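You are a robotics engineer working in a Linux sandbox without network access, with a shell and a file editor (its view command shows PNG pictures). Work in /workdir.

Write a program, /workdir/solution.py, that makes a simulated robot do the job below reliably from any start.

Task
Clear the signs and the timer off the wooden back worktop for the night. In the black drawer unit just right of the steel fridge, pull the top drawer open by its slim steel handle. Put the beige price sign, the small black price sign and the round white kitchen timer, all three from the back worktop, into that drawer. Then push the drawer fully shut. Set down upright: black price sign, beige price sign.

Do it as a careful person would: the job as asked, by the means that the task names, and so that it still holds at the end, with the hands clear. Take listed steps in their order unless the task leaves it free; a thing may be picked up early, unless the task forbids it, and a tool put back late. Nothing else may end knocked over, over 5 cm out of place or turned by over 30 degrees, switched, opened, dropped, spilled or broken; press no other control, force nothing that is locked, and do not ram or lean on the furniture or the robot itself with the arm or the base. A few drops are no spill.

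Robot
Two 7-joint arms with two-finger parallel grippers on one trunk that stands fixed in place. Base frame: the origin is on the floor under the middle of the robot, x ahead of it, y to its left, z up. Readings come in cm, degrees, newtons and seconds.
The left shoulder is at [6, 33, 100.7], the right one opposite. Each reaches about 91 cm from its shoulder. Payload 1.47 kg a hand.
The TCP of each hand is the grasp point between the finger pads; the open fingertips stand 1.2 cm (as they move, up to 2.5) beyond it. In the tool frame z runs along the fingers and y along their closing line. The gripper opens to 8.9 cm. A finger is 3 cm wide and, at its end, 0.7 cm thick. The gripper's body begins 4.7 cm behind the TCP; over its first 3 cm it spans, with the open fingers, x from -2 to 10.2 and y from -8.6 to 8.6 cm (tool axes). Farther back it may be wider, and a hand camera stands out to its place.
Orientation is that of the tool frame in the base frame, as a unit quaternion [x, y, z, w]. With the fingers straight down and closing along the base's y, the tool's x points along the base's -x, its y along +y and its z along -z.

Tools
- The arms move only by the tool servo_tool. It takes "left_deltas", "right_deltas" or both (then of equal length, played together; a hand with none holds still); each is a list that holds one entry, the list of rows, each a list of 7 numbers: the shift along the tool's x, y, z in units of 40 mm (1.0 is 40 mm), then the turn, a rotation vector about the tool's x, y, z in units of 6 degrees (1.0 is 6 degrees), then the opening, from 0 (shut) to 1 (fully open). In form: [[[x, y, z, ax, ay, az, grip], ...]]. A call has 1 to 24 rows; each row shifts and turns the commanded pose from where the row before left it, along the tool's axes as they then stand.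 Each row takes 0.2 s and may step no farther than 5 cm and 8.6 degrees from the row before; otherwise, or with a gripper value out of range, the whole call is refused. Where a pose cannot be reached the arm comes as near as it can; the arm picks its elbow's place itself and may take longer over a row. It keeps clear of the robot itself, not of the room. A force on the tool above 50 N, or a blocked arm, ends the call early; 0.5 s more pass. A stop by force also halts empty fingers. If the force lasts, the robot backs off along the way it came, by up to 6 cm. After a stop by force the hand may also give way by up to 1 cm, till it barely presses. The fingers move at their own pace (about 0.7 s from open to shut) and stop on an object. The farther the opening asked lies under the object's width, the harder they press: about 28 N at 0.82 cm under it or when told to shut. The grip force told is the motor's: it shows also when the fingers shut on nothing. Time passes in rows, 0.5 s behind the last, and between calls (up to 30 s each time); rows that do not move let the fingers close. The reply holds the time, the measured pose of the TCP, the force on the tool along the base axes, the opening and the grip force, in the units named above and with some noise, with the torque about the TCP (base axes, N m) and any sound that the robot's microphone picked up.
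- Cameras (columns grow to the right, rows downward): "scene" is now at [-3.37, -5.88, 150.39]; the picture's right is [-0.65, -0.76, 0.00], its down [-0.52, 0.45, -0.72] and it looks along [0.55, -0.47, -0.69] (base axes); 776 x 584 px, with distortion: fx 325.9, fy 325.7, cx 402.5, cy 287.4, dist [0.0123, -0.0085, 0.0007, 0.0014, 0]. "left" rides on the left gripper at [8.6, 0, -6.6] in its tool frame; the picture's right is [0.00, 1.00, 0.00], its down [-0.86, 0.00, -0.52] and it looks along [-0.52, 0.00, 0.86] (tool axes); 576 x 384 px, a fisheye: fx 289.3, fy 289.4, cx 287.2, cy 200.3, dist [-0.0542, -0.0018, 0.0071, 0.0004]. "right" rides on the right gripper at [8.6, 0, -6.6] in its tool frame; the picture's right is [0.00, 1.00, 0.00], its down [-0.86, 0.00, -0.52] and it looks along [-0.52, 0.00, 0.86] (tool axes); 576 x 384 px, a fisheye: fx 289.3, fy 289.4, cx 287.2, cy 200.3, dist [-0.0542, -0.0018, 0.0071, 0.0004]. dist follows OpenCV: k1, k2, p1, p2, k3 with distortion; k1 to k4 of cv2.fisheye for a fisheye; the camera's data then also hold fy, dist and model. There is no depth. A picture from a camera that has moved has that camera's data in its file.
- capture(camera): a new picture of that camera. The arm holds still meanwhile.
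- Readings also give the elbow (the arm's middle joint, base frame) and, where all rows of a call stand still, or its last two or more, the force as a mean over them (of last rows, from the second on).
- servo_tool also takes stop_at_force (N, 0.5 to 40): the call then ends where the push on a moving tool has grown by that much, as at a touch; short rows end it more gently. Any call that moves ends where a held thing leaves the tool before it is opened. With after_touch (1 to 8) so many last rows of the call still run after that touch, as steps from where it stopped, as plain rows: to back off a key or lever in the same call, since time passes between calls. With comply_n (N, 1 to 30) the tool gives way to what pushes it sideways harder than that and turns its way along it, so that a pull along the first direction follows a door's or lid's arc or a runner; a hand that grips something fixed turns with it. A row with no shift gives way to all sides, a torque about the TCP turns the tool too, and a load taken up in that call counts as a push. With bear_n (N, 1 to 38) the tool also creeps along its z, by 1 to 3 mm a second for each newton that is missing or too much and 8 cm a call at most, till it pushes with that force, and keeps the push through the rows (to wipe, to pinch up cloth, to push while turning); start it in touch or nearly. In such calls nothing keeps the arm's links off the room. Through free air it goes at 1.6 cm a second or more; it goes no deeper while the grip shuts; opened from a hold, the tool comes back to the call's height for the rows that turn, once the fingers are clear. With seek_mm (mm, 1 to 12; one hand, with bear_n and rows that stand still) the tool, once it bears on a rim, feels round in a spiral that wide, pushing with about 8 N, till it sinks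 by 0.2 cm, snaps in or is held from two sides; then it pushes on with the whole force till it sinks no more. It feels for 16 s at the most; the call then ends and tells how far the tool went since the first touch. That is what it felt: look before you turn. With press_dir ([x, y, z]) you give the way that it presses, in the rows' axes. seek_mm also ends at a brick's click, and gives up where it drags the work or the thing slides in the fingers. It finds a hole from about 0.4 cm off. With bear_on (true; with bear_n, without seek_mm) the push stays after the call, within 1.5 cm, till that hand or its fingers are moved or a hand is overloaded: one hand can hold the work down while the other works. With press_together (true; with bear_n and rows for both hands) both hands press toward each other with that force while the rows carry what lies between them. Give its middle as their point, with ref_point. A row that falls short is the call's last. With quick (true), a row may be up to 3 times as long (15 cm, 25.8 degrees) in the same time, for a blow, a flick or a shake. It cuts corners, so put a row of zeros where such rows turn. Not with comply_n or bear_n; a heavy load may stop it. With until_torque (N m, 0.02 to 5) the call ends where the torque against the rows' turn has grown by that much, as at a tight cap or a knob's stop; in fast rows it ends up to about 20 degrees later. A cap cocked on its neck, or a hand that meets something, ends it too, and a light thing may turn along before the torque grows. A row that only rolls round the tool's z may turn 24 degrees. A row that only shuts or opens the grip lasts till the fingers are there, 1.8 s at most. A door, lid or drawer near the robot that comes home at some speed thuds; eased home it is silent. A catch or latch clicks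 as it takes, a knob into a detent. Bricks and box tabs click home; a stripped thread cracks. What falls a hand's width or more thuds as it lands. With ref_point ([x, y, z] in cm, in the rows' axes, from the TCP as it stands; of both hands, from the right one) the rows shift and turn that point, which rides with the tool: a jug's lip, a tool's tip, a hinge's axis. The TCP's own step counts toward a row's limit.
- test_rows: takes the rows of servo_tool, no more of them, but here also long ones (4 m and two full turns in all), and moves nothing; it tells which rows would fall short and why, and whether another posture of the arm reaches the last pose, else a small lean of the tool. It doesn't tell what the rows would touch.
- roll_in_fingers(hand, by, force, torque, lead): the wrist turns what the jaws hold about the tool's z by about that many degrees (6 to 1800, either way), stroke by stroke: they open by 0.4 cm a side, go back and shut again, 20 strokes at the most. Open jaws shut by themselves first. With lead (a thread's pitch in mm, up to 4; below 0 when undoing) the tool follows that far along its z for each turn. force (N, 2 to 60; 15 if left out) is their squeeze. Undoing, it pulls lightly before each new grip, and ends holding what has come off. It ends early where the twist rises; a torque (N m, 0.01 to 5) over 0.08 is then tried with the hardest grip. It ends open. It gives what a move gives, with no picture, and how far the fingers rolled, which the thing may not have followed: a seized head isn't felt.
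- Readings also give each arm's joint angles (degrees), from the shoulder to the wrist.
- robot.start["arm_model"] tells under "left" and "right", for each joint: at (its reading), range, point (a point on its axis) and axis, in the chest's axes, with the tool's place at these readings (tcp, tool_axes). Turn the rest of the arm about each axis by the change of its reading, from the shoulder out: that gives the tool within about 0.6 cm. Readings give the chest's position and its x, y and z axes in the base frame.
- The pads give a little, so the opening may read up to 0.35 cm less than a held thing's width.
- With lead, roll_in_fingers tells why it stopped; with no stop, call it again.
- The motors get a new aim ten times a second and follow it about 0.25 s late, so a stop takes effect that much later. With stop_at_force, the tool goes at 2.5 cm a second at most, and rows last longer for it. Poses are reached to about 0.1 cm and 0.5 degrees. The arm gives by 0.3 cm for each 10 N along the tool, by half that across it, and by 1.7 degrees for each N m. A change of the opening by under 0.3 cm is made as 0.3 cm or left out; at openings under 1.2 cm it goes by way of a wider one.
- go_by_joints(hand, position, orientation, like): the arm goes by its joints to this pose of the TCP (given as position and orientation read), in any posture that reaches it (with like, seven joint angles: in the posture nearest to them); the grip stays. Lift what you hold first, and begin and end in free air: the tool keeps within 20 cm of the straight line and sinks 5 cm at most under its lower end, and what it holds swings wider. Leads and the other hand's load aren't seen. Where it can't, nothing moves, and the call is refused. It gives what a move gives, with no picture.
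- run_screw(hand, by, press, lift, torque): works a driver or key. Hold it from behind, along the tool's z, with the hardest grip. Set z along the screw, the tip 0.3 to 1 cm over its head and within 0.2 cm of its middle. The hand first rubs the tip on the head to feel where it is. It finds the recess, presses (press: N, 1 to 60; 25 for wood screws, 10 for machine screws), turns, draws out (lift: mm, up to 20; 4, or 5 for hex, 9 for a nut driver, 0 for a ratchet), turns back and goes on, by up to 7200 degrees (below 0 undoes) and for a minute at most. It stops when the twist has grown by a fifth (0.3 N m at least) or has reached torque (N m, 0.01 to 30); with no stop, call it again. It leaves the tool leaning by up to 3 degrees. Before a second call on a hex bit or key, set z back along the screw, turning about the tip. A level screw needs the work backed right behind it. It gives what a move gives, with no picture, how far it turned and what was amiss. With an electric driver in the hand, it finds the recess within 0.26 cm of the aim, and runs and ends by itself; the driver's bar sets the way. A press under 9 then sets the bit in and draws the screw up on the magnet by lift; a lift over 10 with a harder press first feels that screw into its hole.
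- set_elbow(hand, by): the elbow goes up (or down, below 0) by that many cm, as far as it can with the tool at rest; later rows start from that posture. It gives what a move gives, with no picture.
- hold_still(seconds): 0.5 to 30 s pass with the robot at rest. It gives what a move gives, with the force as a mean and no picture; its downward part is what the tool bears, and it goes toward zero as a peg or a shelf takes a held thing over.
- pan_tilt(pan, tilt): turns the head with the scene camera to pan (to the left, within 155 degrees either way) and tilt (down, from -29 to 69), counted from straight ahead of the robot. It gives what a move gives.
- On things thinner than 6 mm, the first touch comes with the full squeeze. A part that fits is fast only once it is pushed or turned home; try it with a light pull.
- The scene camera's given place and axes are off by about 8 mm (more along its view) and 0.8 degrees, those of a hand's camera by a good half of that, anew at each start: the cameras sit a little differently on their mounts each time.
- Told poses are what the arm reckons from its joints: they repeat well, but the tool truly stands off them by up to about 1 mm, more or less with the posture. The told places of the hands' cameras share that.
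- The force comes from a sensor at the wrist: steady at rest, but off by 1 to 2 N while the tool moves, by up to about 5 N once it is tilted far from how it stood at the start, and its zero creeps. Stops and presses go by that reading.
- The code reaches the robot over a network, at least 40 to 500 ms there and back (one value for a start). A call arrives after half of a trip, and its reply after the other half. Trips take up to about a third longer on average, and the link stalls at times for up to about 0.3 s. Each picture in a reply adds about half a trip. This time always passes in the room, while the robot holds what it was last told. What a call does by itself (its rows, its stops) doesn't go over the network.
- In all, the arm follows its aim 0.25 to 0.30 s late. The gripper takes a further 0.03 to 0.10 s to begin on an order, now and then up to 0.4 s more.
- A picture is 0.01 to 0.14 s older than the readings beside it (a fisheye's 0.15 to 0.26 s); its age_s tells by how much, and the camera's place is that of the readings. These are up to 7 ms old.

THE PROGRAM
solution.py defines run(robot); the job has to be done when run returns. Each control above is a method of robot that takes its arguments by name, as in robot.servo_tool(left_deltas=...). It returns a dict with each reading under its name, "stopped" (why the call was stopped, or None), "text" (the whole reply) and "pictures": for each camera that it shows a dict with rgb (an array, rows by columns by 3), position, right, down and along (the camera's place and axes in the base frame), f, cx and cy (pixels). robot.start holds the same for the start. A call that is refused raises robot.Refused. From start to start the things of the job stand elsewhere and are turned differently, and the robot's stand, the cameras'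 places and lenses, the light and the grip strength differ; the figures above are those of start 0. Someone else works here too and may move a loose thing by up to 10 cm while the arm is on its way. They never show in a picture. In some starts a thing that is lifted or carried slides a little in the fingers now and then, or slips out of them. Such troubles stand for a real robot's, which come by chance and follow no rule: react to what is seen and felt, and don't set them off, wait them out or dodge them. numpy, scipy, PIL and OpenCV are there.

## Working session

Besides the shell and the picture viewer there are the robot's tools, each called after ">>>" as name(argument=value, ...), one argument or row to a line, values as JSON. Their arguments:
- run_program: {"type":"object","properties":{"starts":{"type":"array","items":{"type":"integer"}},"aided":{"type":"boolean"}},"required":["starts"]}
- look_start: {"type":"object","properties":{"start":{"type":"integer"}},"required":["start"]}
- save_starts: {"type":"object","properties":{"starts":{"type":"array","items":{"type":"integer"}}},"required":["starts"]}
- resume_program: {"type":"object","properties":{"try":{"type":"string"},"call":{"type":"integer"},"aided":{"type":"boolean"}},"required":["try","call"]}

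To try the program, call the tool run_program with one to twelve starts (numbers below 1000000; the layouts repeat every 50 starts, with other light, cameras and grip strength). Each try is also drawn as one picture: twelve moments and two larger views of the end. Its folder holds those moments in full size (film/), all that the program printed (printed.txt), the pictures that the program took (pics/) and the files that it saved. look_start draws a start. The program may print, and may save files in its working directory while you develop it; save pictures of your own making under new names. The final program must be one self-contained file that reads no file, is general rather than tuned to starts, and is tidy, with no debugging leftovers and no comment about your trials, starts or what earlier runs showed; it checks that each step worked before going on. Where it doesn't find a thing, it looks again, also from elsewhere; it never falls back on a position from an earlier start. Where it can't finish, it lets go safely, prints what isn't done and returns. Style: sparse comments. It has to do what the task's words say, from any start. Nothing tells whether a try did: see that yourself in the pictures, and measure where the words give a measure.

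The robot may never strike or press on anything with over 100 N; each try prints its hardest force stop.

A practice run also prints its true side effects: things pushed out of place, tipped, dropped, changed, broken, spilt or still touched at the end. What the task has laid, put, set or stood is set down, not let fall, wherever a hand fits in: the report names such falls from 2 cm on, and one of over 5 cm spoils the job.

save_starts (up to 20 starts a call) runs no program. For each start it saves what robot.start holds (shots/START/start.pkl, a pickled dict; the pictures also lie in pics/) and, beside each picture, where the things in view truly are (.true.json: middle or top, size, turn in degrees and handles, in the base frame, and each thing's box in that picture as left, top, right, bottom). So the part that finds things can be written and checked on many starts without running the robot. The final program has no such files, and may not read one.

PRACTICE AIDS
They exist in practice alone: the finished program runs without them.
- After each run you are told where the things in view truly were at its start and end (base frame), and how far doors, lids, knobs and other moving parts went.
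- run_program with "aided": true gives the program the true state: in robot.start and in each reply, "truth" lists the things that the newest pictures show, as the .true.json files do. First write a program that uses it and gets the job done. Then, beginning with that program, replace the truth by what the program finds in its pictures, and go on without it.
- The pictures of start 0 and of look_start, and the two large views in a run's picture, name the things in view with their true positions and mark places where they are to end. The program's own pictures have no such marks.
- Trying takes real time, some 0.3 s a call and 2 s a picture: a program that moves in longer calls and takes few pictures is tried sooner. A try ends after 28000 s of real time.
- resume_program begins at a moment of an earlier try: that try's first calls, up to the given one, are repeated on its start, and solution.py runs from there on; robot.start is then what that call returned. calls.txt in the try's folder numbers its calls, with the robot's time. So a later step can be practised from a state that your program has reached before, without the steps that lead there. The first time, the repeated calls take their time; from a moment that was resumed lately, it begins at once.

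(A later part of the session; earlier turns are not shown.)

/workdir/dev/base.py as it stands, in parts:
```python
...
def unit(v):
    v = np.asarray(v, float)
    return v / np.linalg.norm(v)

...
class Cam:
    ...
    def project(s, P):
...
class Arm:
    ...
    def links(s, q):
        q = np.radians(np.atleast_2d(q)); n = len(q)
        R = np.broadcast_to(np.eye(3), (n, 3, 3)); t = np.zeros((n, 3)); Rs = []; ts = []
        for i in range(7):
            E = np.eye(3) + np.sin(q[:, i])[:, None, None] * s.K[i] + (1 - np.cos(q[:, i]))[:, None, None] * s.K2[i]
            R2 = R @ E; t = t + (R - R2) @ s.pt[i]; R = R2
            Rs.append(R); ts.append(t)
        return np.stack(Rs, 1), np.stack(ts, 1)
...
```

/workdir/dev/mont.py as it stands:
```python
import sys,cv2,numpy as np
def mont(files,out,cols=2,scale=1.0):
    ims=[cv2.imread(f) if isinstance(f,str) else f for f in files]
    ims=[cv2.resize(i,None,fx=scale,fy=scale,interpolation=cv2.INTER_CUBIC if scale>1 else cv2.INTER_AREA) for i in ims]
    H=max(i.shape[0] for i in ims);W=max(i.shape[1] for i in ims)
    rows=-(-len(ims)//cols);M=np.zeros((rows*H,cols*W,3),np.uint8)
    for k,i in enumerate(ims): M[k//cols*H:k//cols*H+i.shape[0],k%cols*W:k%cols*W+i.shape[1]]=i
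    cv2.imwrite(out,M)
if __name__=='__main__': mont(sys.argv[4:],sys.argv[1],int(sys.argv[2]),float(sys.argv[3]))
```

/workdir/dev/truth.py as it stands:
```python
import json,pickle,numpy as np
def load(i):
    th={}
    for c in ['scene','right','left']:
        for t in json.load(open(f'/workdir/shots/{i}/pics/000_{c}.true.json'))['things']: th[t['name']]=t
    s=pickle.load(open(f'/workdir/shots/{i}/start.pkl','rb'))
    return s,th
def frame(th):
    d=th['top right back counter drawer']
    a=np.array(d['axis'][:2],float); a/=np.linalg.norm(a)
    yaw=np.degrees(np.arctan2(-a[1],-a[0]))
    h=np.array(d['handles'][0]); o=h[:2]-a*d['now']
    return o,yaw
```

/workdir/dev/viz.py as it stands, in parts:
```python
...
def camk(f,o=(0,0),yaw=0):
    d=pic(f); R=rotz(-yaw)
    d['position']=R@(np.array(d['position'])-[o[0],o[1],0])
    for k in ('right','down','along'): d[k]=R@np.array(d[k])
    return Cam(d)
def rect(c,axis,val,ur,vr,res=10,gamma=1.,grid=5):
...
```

>>> run_program(
  starts=[4],
  aided=true,
)

```text
start 4: the program ran to its end; ended at 85 s after 54 calls; force stops 0; side effects: none; picture: runs/006_start4/film.png
truly, at the start (base frame, cm): top right back counter drawer middle [73.5, 14.0, 78.8], slid to 3.0 (shut 0.0, open 47.5); kitchen timer middle [62.9, -19.0, 92.7], turned 125.0 degrees; price sign middle [72.9, 3.1, 93.9], turned -32.0 degrees; beige price sign middle [57.9, -4.1, 95.0], turned -100.0 degrees; oven door middle [55.1, -41.0, 122.9], turned to 0.0 degrees (shut 0.0, open 88.0); dial middle [62.9, -19.0, 95.8], turned to 0.0 degrees (shut 0.0, open 355.0); mug middle [67.0, 17.8, 95.7], turned -70.0 degrees; milk jug middle [65.0, 29.8, 96.0], turned -90.0 degrees
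truly, at the end (base frame, cm): top right back counter drawer middle [73.5, 14.0, 78.8], slid to 3.0 (shut 0.0, open 47.5); kitchen timer middle [62.9, -19.0, 92.7], turned 125.0 degrees; price sign middle [72.9, 3.1, 93.9], turned -32.0 degrees; beige price sign middle [57.9, -4.1, 95.0], turned -100.0 degrees; dial middle [62.9, -19.0, 95.8], turned to 0.0 degrees (shut 0.0, open 355.0); milk jug middle [65.0, 29.8, 96.0], turned -90.0 degrees; mug middle [67.0, 17.8, 95.7], turned -70.0 degrees; lid middle [90.0, 42.0, 114.1], turned -90.0 degrees; right espresso machine steam knob middle [60.6, 60.5, 129.2], turned to 0.0 degrees (shut 0.0, open 90.0); milk carton middle [90.0, 42.0, 102.6], turned -90.0 degrees; oven door middle [55.1, -41.0, 122.9], turned to -0.0 degrees (shut 0.0, open 88.0); dish cloth middle [95.2, 24.8, 91.1], its own corners [[83.0, 37.3, 91.3], [82.5, 13.5, 91.1], [106.6, 12.8, 91.1], [107.1, 36.7, 91.1]], 100% lying open
truly, parts that move: top right back counter drawer slides from 0 (shut) to 475 (open) mm: 30 at the start, 30 to 30 on the way, 30 at the end; oven door turns from 0 (shut) to 88 (open) degrees: 0 at the start, 0 to 0 on the way, -0 at the end; dial turns from 0 (shut) to 355 (open) degrees: 0 at the start, 0 to 0 on the way, 0 at the end; right espresso machine steam knob turns from 0 (shut) to 90 (open) degrees: 0 at the start, 0 to 0 on the way, 0 at the end; oven power switch turns from -9 (shut) to 9 (open) degrees: 9 at the start, 9 to 9 on the way, 9 at the end
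pose now lies on the row's line, as far along as the tool got
left t 61.3 err [-0.12  4.89 -0.05] 0.5 q [12.8, 22.7, 43.0, 85.8, 28.3, 3.9, -45.1] F [-0.5, 0.6, -0.2] w 0.0 []
touch [  5.88 -35.11 124.95] [  7.04194097 -37.11288944 124.31886843]
left t 62.5 err [ 0.07 -0.09 -0.05] 0.4 q [-7.9, 19.5, 61.7, 93.4, 40.0, 4.5, -58.0] F [-0.6, -0.3, -0.6] w 0.0 []
left t 64.2 err [-0.43  0.02  2.5 ] 2.2 q [-16.4, 42.3, 80.0, 107.4, 37.1, -17.4, -74.2] F [-4.7, 3.8, 32.5] w 0.0 []
STOPPED stopped in row 2 (left hand): the force on the tool changed by as much as was asked (hand on the other arm); the commanded pose now lies on the row's line, as far along as the tool got
left t 65.3 err [-0.37 10.01  2.4 ] 2.9 q [-15.8, 40.5, 78.4, 107.0, 37.6, -15.7, -72.8] F [-0.6, 1.4, 2.0] w 0.0 []
touch [  5.63 -29.99 110.4 ] [  6.75516936 -31.99129078 109.70083685]
left t 66.2 err [-0.26 -0.14  1.26] 0.7 q [-15.9, 45.4, 80.1, 108.2, 33.6, -19.8, -75.1] F [-4.2, 2.4, 18.4] w 0.0 []
left t 67.6 err [ 0.29  0.05 -1.1 ] 1.6 q [-9.1, 54.6, 71.8, 92.9, 25.7, -13.1, -76.8] F [-0.5, -0.2, -0.1] w 0.0 []
STOPPED stopped in row 7 (left hand): the force on the tool changed by as much as was asked; the commanded pose now lies on the row's line, as far along as the tool got
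left t 72.2 err [ 0.22  4.85 -0.56] 0.7 q [2.9, 56.0, 51.2, 77.4, -53.3, -8.4, 8.2] F [-1.2, 0.6, -0.2] w 0.0 []
touch [ 14.22 -35.15 107.44] [ 15.39107356 -37.15812832 106.84333647]
left t 73.4 err [ 0.   -0.02  0.07] 0.2 q [-9.2, 54.0, 59.0, 87.3, -55.8, -7.9, 6.4] F [-0.6, -0.2, 0.2] w 0.0 []
left t 74.6 err [-0.06  0.02 -0.04] 0.1 q [-3.3, 54.2, 47.2, 88.9, -53.0, -17.9, 6.9] F [-1.1, 0.5, -0.2] w 0.0 []
STOPPED stopped in row 4 (left hand): the force on the tool changed by as much as was asked (hand on the other arm); the commanded pose now lies on the row's line, as far along as the tool got
left t 77.1 err [0.02 7.41 0.03] 0.1 q [3.5, 55.2, 41.5, 81.2, -60.6, -17.5, 18.4] F [-0.4, 0.2, 0.1] w 0.0 []
touch [ 14.02 -32.59 102.03] [ 15.1788538  -34.59727762 101.40718828]
left t 78.1 err [-0.01  0.03 -0.01] 0.1 q [-1.2, 53.6, 43.1, 85.5, -62.9, -18.8, 19.1] F [-1.0, 0.2, -0.5] w 0.0 []
left t 80.3 err [ 0.    0.05 -0.06] 0.4 q [-20.2, -17.3, 33.6, 138.2, -71.9, -52.0, 59.7] F [-1.2, 0.0, -0.3] w 0.0 []
goq [-24.0, -64.0, 36.0, 151.0, -1.0, 22.0, 36.0] -> [-23.9, -63.7, 36.2, 151.3, -1.5, 21.3, 36.1] 2.3 None
goq [-28.0, -20.0, 32.0, 133.0, -9.0, -6.0, 20.0] -> [-28.7, -20.0, 33.2, 133.0, -8.5, -5.7, 19.7] 1.9 None
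```

```bash
cd /workdir; R=runs/006_start4; head -26 $R/printed.txt | cut -c1-260; ls $R; cd dev; python3 - <<'E'
import pickle
from viz import *
s,log=pickle.load(open('../runs/006_start4/log.pkl','rb'))
print(len(log)); mont([l[0]['rgb'][...,::-1].copy() for l in log if l[0]['model']!='fisheye'],'../pics/a.png',3,.65)
mont([(255*(l[0]['rgb'][...,::-1]/255)**.7).astype(np.uint8) for l in log if l[0]['model']=='fisheye'],'../pics/b.png',3,.9)
E
```

```text
goq [45.0, -79.0, -46.0, 124.0, -53.0, 117.0, -117.0] -> [42.8, -77.1, -46.8, 124.4, -51.7, 115.0, -119.1] 2.1 None
goq [25.0, -26.0, -15.0, 155.0, 93.0, 77.0, 48.0] -> [25.6, -25.3, -15.8, 155.2, 92.4, 77.4, 48.2] 4.6 None
goq [28.0, -26.0, -17.0, 155.0, 92.0, 76.0, 138.0] -> [25.7, -25.9, -15.4, 155.5, 92.5, 76.6, 138.7] 2.8 None
goq [-46.0, -29.0, 61.0, 85.0, 55.0, 96.0, -64.0] -> [-42.4, -26.3, 61.1, 85.5, 51.2, 93.4, -62.1] 3.1 None
right t 14.3 err [0.   0.   0.01] 0.0 q [25.7, -25.9, -15.4, 155.5, 92.6, 76.6, 138.6] F [-0.5, 1.2, -1.8] w 8.89 []
right t 16.5 err [0. 0. 0.] 0.0 q [25.7, -25.9, -15.4, 155.5, 92.6, 76.6, 138.6] F [-0.6, 1.2, -2.0] w 4.06 []
right t 18.8 err [0. 0. 0.] 0.0 q [25.7, -25.9, -15.4, 155.5, 92.6, 76.6, 138.6] F [-0.7, 1.4, -1.9] w 0.0 []
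right t 21.2 err [0. 0. 0.] 0.0 q [25.7, -25.9, -15.4, 155.5, 92.6, 76.6, 138.6] F [-0.7, 1.2, -2.0] w 8.85 []
goq [26.0, -26.0, -16.0, 155.0, 92.0, 77.0, 48.0] -> [24.2, -25.6, -14.2, 155.5, 92.9, 77.4, 48.4] 2.6 None
goq [34.0, -27.0, -23.0, 155.0, 91.0, 73.0, -132.0] -> [31.4, -26.5, -20.5, 155.4, 91.6, 74.5, -131.6] 4.6 None
goq [45.0, -79.0, -46.0, 124.0, -53.0, 117.0, -117.0] -> [42.8, -76.9, -46.9, 124.3, -51.6, 115.0, -119.0] 3.1 None
goq [49.0, -11.0, -1.0, 136.0, 2.0, 26.0, -3.0] -> [46.5, -11.1, 1.5, 135.2, 3.1, 26.3, -4.3] 3.4 None
goq [66.0, 28.0, -5.0, 108.0, 3.0, -6.0, 0.0] -> [66.4, 27.9, -4.9, 107.7, 1.8, -5.4, 1.2] 2.0 None
goq [19.0, 39.0, 47.0, 98.0, -89.0, 16.0, 67.0] -> [20.6, 37.9, 44.7, 98.0, -87.5, 15.0, 66.8] 2.8 None
goq [104.0, 39.0, -45.0, 98.0, 85.0, 12.0, -61.0] -> [100.9, 36.9, -41.0, 98.3, 81.5, 10.5, -59.8] 4.3 None
goq [-50.0, -36.0, 0.0, 127.0, 0.0, 89.0, 1.0] -> [32.2, -6.7, -19.9, 119.1, 42.8, 59.6, -4.3] 2.7 stopped (right hand): the arm was blocked (hand on something outside); the commanded pose is now the measured one
goq [-12.0, -31.0, 45.0, 128.0, 34.0, 37.0, -19.0] -> [-10.0, -29.9, 44.1, 128.2, 32.6, 36.2, -17.6] 2.8 None
goq [17.0, -10.0, 39.0, 133.0, 32.0, -26.0, -20.0] -> [15.7, -10.7, 39.2, 133.3, 30.0, -26.2, -18.1] 2.6 None
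goq [-13.0, 12.0, 56.0, 100.0, 42.0, 6.0, -54.0] -> [-13.5, 12.1, 56.3, 100.0, 42.2, 5.9, -54.0] 2.0 None
left t 57.0 err [0.06 0.   0.  ] 0.0 q [-13.4, 12.2, 56.2, 99.9, 42.0, 5.8, -53.9] F [-1.0, -0.1, -0.1] w 0.0 []
left t 58.2 err [ 0.03  0.06 -0.03] 0.4 q [-8.0, 18.9, 61.5, 93.8, 40.4, 4.3, -58.4] F [-0.3, 0.0, -0.4] w 0.0 []
STOPPED stopped in row 7 (left hand): the force on the tool changed by as much as was asked; the commanded pose now lies on the row's line, as far along as the tool got
left t 61.3 err [-0.12  4.89 -0.05] 0.5 q [12.8, 22.7, 43.0, 85.8, 28.3, 3.9, -45.1] F [-0.5, 0.6, -0.2] w 0.0 []
touch [  5.88 -35.11 124.95] [  7.04194097 -37.11288944 124.31886843]
left t 62.5 err [ 0.07 -0.09 -0.05] 0.4 q [-7.9, 19.5, 61.7, 93.4, 40.0, 4.5, -58.0] F [-0.6, -0.3, -0.6] w 0.0 []
left t 64.2 err [-0.43  0.02  2.5 ] 2.2 q [-16.4, 42.3, 80.0, 107.4, 37.1, -17.4, -74.2] F [-4.7, 3.8, 32.5] w 0.0 []
calls.txt
film
film.png
log.pkl
pics
printed.txt
solution.py
19
```

View /workdir/pics/a.png

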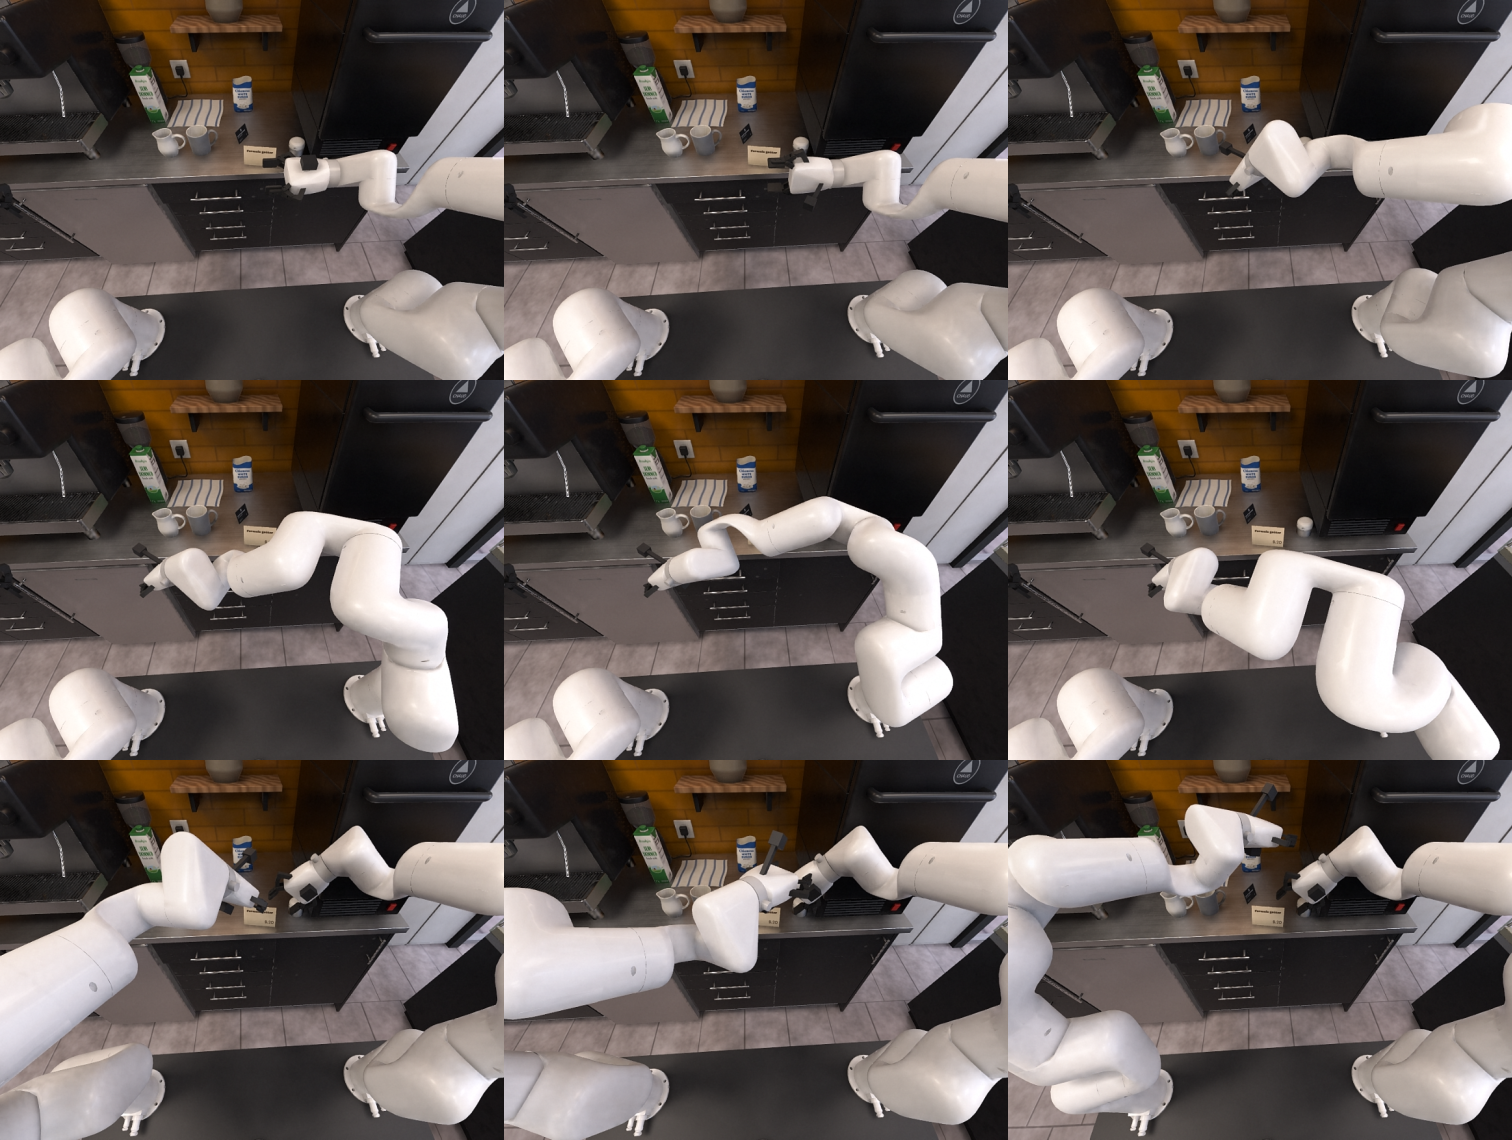

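View /workdir/pics/b.png

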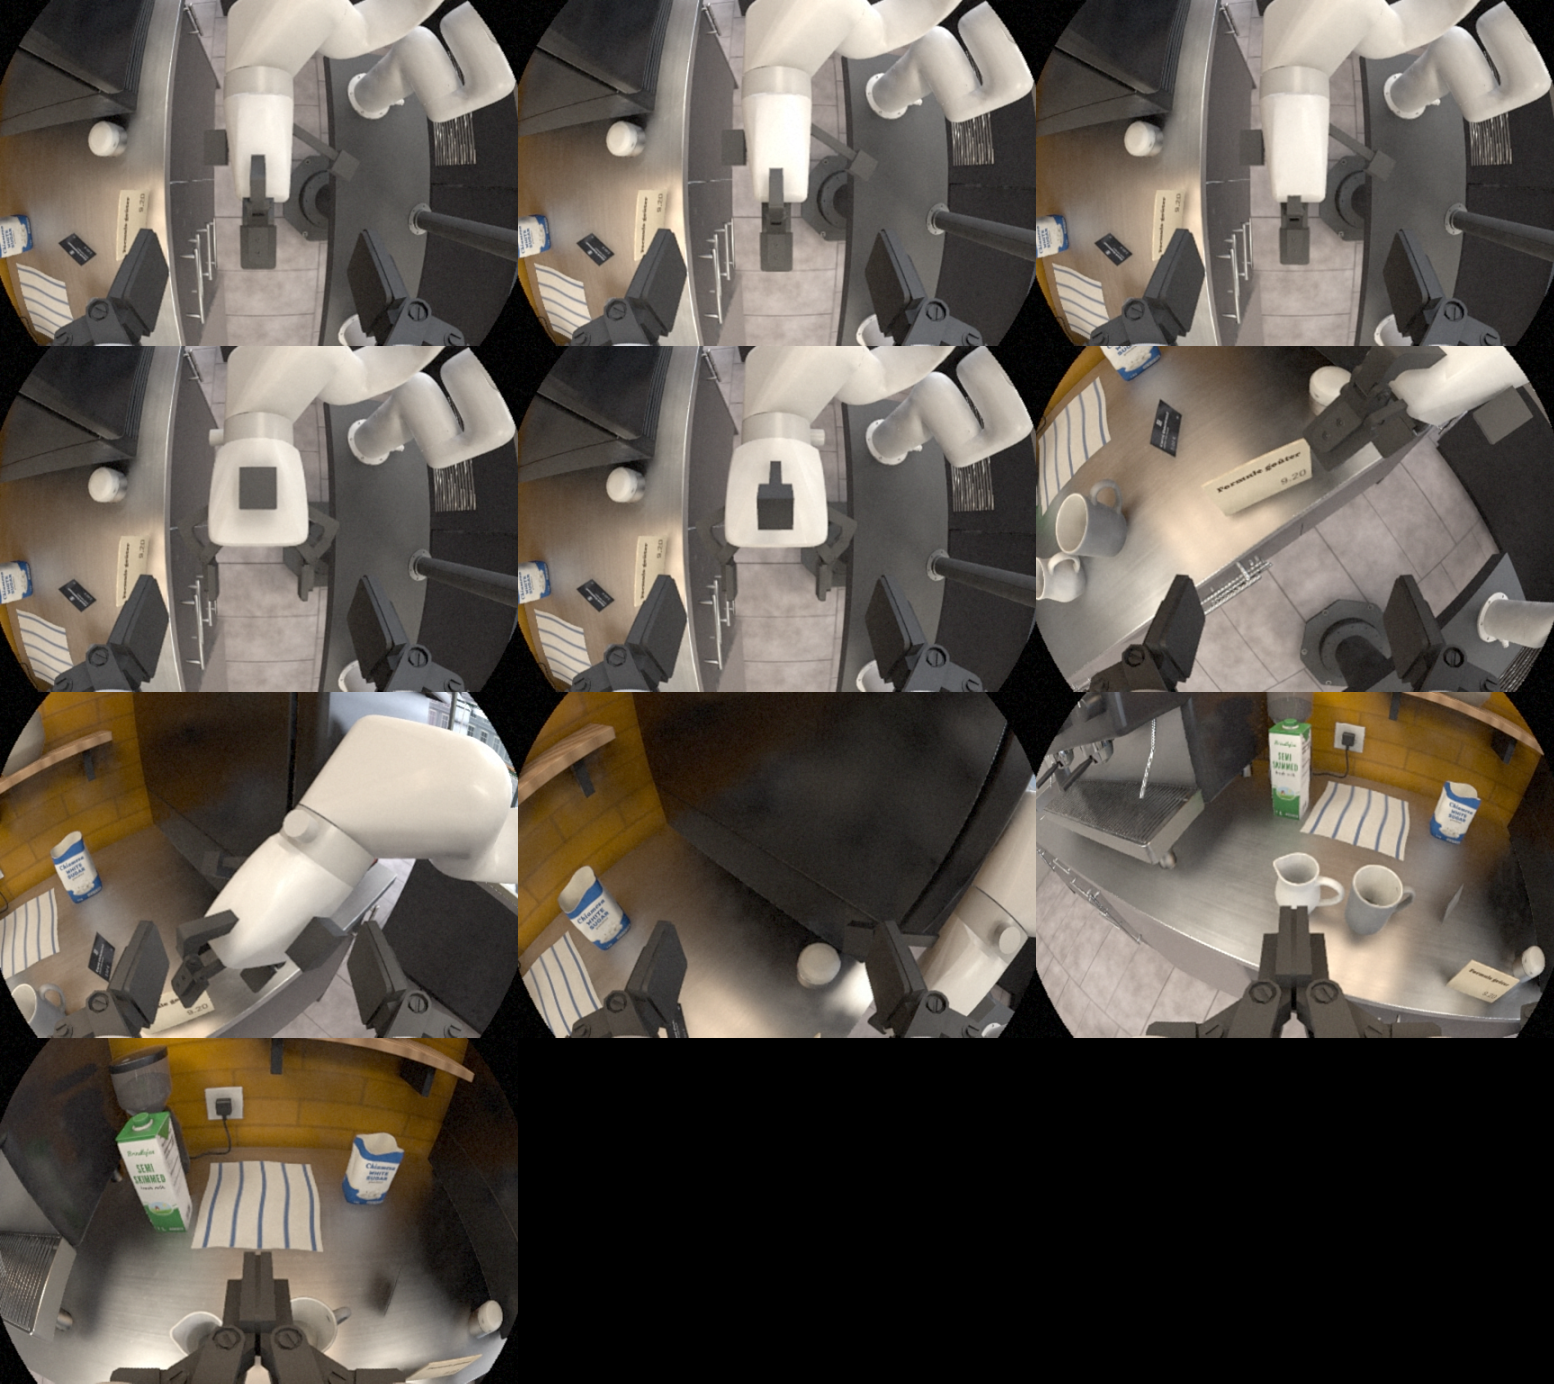

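```bash
cd /workdir/dev; python3 - <<'E'
import pickle
from viz import *
s,log=pickle.load(open('../runs/006_start4/log.pkl','rb'))
def intool(l,h='right'):
    d=dict(l[0]); p=np.array(l[1][h+'_position']); R=Rot.from_quat(l[1][h+'_orientation']).as_matrix()
    d['position']=R.T@(np.array(d['position'])-p)
    for k in ('right','down','along'): d[k]=R.T@np.array(d[k])
    return Cam(d)
F=[l for l in log if l[0]['model']=='fisheye']
print([np.round(intool(l).p,1) for l in F[:5]])
ims=[rect(intool(F[0]),'y',0,(-12,14),(-28,5),16,.6,2),rect(intool(F[2]),'y',0,(-12,14),(-28,5),16,.6,2),rect(intool(F[3]),'x',0,(-13,13),(-28,5),16,.6,2),rect(intool(F[4]),'x',0,(-13,13),(-28,5),16,.6,2)]
mont(ims,'../pics/a.png',4)
E
```

```text
[array([-0.1, 27. , -7.3]), array([-0.1, 27. , -7.3]), array([-0.1, 27. , -7.3]), array([-27. ,  -0. ,  -7.2]), array([27. , -0. , -7.2])]
```

View /workdir/pics/a.png

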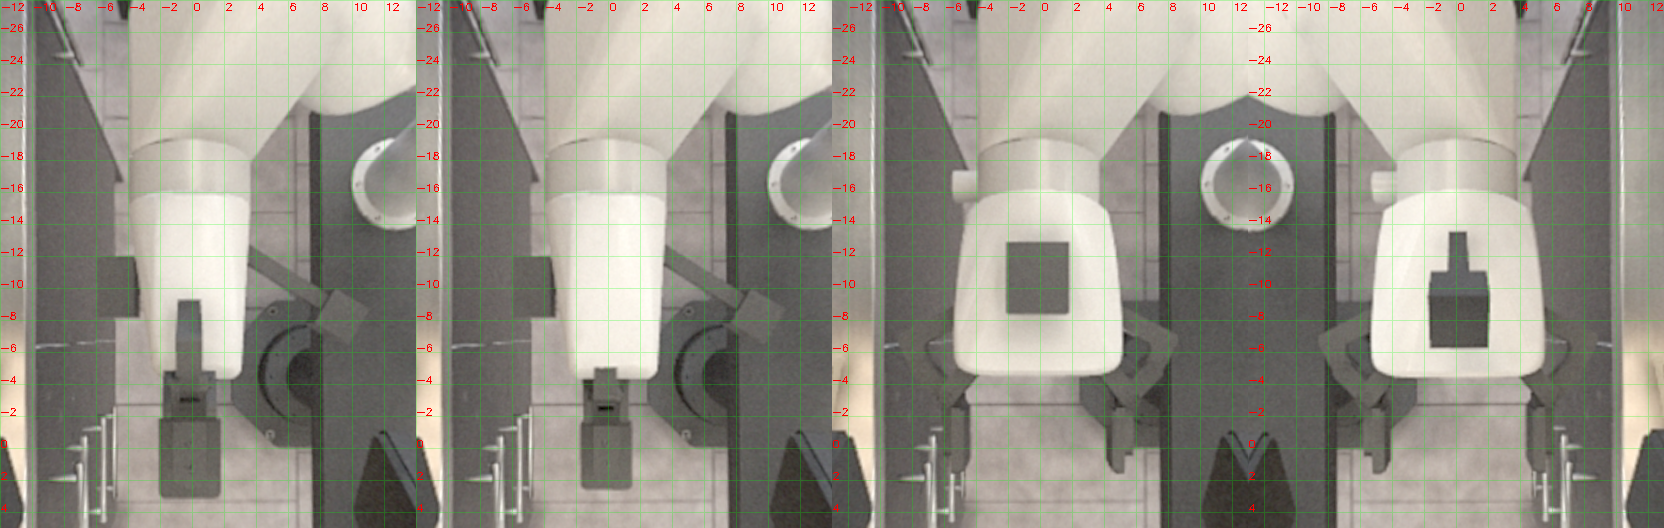

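```bash
cd /workdir/dev; cat > carve.py <<'E'
import pickle
from viz import *
from truth import *
V=[]
for i in range(30):
    s,_=load(i); V+=[(s,p,s) for p in s['pictures'].values()]
s,log=pickle.load(open('../runs/006_start4/log.pkl','rb')); V+=[(s,l[0],l[1]) for l in log]*3
boxes={1:((-10,10),(-16,16),(-14,10)),2:((-10,10),(-16,16),(-10,24)),3:((-10,14),(-16,16),(16,38)),4:((-10,14),(-16,16),(22,54)),5:((-12,8),(-14,14),(44,72)),6:((-18,6),(-12,12),(54,76))}
out={}
for k,b in boxes.items():
    G=np.stack(np.meshgrid(*[np.arange(a,c+.1,.8) for a,c in b],indexing='ij'),-1); bg=np.zeros(G.shape[:3]); n=bg.copy()
    for s,p,st in V:
        c=Cam(p); im=cv2.GaussianBlur(p['rgb'],(0,0),1).astype(float); mx=im.max(2); mn=im.min(2)
        B=(mx<75)|((mx-mn)>.3*mx)
        if c.fish: 
            yy,xx=np.indices(B.shape); ok=(np.hypot(xx-c.c[0],yy-c.c[1])<280)&(yy<240)
        else: ok=np.ones_like(B)
        for h in ('left','right'):
            A=Arm(s,h); R,t=A.links(st[h+'_joint angles']); P=(G+A.pt[0])@R[0,k-1].T+t[0,k-1]
            uv=np.round(c.project(P)).astype(int); m=((P-c.p)@c.R[2]>8)&(uv[...,0]>=0)&(uv[...,1]>=0)&(uv[...,0]<B.shape[1])&(uv[...,1]<B.shape[0])
            m[m]=ok[uv[m][:,1],uv[m][:,0]]
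            n[m]+=1; bg[m]+=B[uv[m][:,1],uv[m][:,0]]
    out[k]=(G,bg,n)
pickle.dump(out,open('carve.pkl','wb'))
E
python3 carve.py; cat > carve2.py <<'E'
import pickle
from viz import *
out=pickle.load(open('carve.pkl','rb')); ims=[]
caps=eval(open('caps.txt').read())
for ax in (1,0):
  for k,(G,bg,n) in out.items():
    occ=(bg<=.04*n+1)&(n>8); im=occ.sum(ax); im=np.clip(im*14+(im>0)*40,0,255).astype(np.uint8).T[::-1]
    im=cv2.cvtColor(cv2.resize(im,None,fx=7,fy=7,interpolation=0),8); u0=G[0,0,0,1-ax]; z1=G[0,0,-1,2]
    px=lambda u,z:(int((u-u0)/.8*7+3),int((z1-z)/.8*7+3))
    for u in range(-20,20,5): cv2.line(im,px(u,-50),px(u,99),(0,120,0)); cv2.putText(im,str(u),(px(u,0)[0],10),0,.35,(0,0,255))
    for z in range(-20,80,5): cv2.line(im,px(-50,z),px(50,z),(0,120,0)); cv2.putText(im,str(z),(0,px(0,z)[1]),0,.35,(0,0,255))
    for l,a,b,r in caps:
        if l==k:
            for t in np.linspace(0,1,4): c=np.array(a)*(1-t)+np.array(b)*t; cv2.circle(im,px(c[1-ax],c[2]),int(r/.8*7),(255,100,0))
    ims.append(im)
mont(ims,'../pics/a.png',6)
E
echo '[]' > caps.txt; python3 carve2.py
```

```text
(no output)
```

View /workdir/pics/a.png

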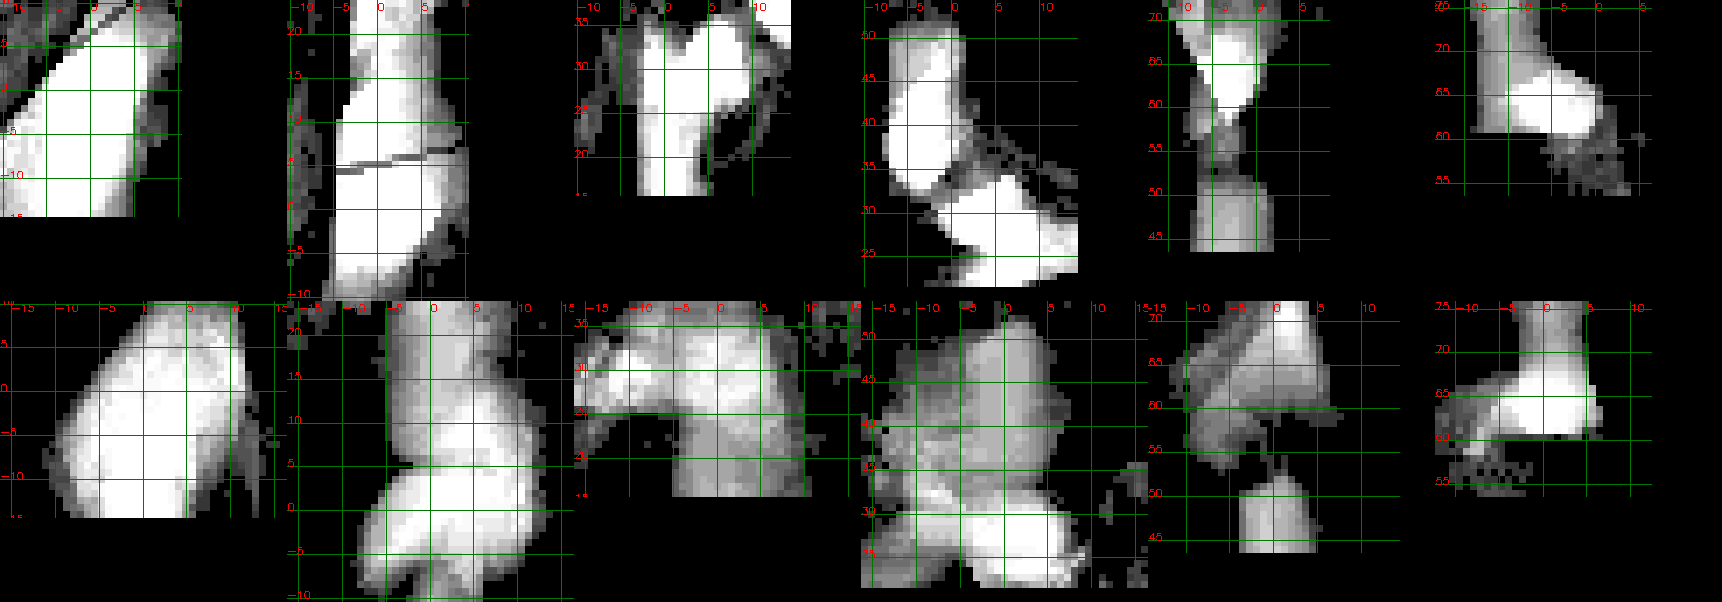

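```bash
cd /workdir/dev; cat > caps.txt <<'E'
[(0,(0,0,-22),(0,0,-10),5.6),
(1,(0,-4,0),(0,4,0),5.4),(1,(0,0,-9),(0,-3,-2),5.2),
(2,(0,8,0),(0,7,9),5.2),(2,(0,3,10),(0,0,13),5.0),(2,(0,0,13),(0,0,20),4.9),
(3,(0,0,20),(4,1.5,27),4.9),(3,(5.25,3,29.3),(5.25,-3,29.3),4.9),
(4,(5.25,-7.5,29.3),(-2.5,-6.5,37),4.6),(4,(-2.5,-3,38),(-2.5,0,40),4.8),(4,(-2.5,0,40),(-2.5,0,49),4.8),
(5,(-2.5,-3,52),(-2.5,-6.3,57),3.4),(5,(-2.5,-6.3,59),(-2.5,-6,63.5),3.9),
(6,(-2.5,-2,63.5),(-2.5,2.5,63.5),4.2),(6,(-6,1,64),(-6,0,66.5),4.3),(6,(-10.1,0,63),(-10.1,0,72),4.2)]
E
cat > ov.py <<'E'
import pickle
from viz import *
from truth import *
caps=eval(open('caps.txt').read())
s,log=pickle.load(open('../runs/006_start4/log.pkl','rb'))
def ov(s,p,st):
    c=Cam(p); im=p['rgb'][...,::-1].copy()
    for h in ('left','right'):
        A=Arm(s,h); R,t=A.links(st[h+'_joint angles']); m=np.zeros(im.shape[:2],np.uint8)
        for l,a,b,r in caps:
            for u in np.linspace(0,1,4):
                P=np.array(a)*(1-u)+np.array(b)*u+A.pt[0]
                if l: P=R[0,l-1]@P+t[0,l-1]
                d=unit(P-c.p)
                if d@c.R[2]<.3: continue
                e1=unit(np.cross(d,[0.1,.2,1]));e2=np.cross(d,e1);an=np.linspace(0,6.28,24)[:,None]
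                cv2.fillPoly(m,[c.project(P+r*(np.cos(an)*e1+np.sin(an)*e2)).astype(np.int32)],255)
        cv2.drawContours(im,cv2.findContours(m,cv2.RETR_LIST,1)[0],-1,(0,0,255))
    return im
mont([ov(s,log[i][0],log[i][1]) for i in (0,2,8,9,10,13)],'../pics/a.png',2,.95)
E
python3 ov.py
```

```text
(no output)
```

View /workdir/pics/a.png

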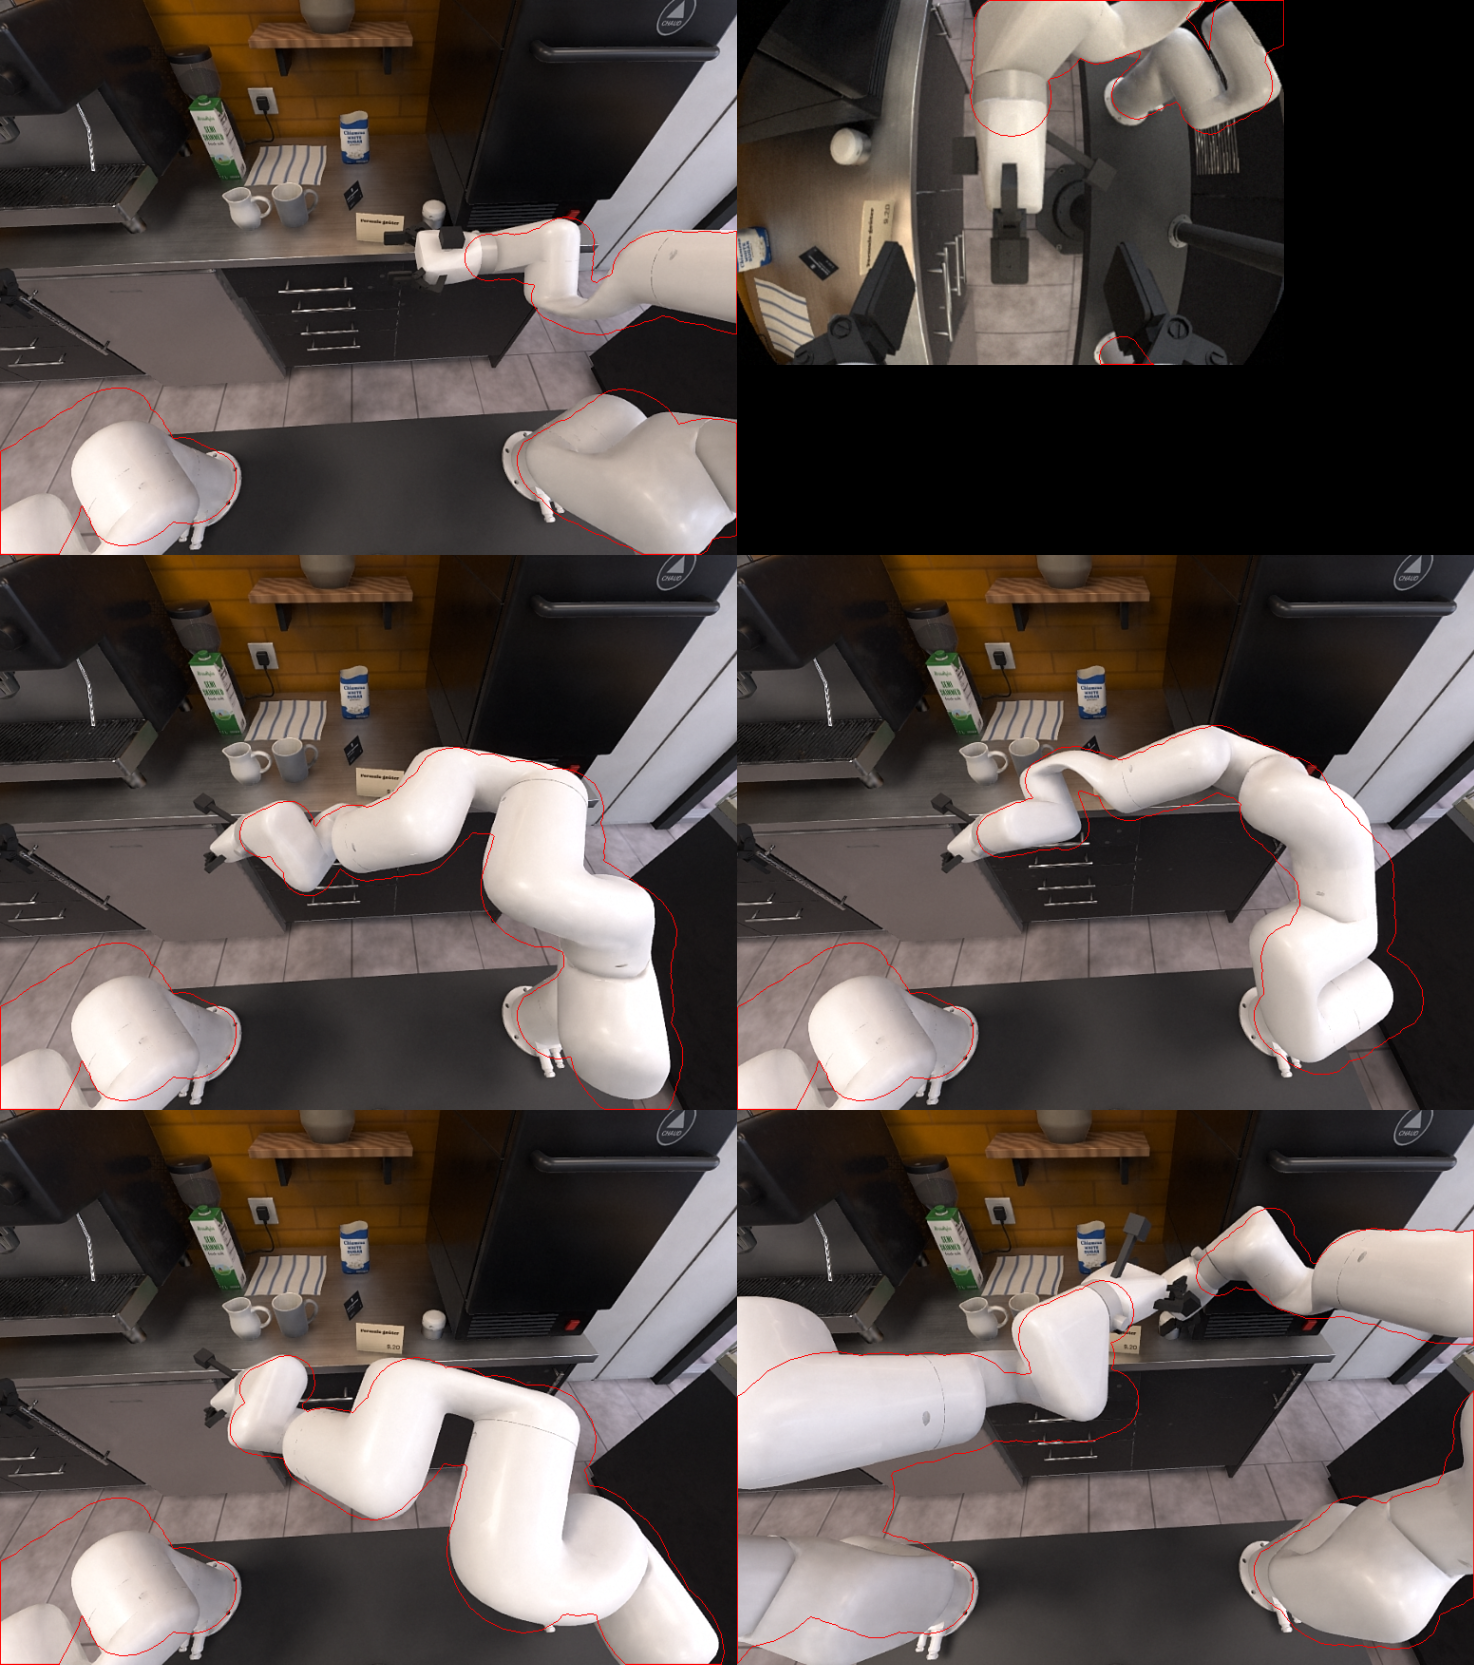

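```bash
cd /workdir/dev; python3 - <<'E'
from viz import *
import pickle
R4='../runs/004_start4/pics/'; o=(52,14)
ims=[rect(camk(R4+'017_scene.png'),'z',74,(60,-60),(30,-30),6,.6,5),rect(camk(R4+'013_scene.png',o),'z',0,(-20,-200),(30,-150),2,.5,10),rect(camk(R4+'019_scene.png',o),'z',0,(40,-200),(0,-180),2,.5,10),rect(camk(R4+'021_scene.png',o),'z',0,(150,-90),(0,-180),2,.5,10)]
mont(ims,'../pics/a.png',2)
s,log=pickle.load(open('../runs/006_start4/log.pkl','rb'))
def ck(d,o):
    d=dict(d); d['position']=np.array(d['position'])-[o[0],o[1],0]; return Cam(d)
B=[((0,60),(-76,150),(87.5,91)),((6.5,60),(-72.5,-37.5),(91,104)),((1.5,60),(-72.5,-37.5),(104,162)),((-3.6,1),(-71,-39),(133.3,135.7)),((7,58),(41,120),(91,103)),((28,58),(41,120),(91,140)),((8,58),(41,120),(122,140)),((44,60),(-27,13),(113,121)),((0,60),(-75,50),(165,220)),((34.5,41.5),(24.5,31.5),(91,114)),((41.5,48.5),(-17,-7),(91,105)),((43,57),(25,40),(91,125))]
def ov(c):
    im=(255*(c.rgb[...,::-1]/255)**.6).astype(np.uint8).copy()
    import itertools
    for b in B:
        for ax in range(3):
            for u,v in itertools.product(*[b[i] for i in range(3) if i!=ax]):
                t=np.linspace(*b[ax],40); P=np.insert(np.tile([u,v],(40,1)).astype(float),ax,t,1); P=P[(P-c.p)@c.R[2]>5]
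                if len(P): cv2.polylines(im,[c.project(P).astype(np.int32)],False,(0,0,255))
    return im
mont([ov(c) for c in (camk(R4+'011_scene.png',o),camk(R4+'023_scene.png',o),ck(log[-1][0],o),ck(log[-2][0],o),camk('../shots/23/pics/000_left.png',(42,-1)),ck(log[-3][0],o))],'../pics/b.png',2)
E
```

```text
(no output)
```

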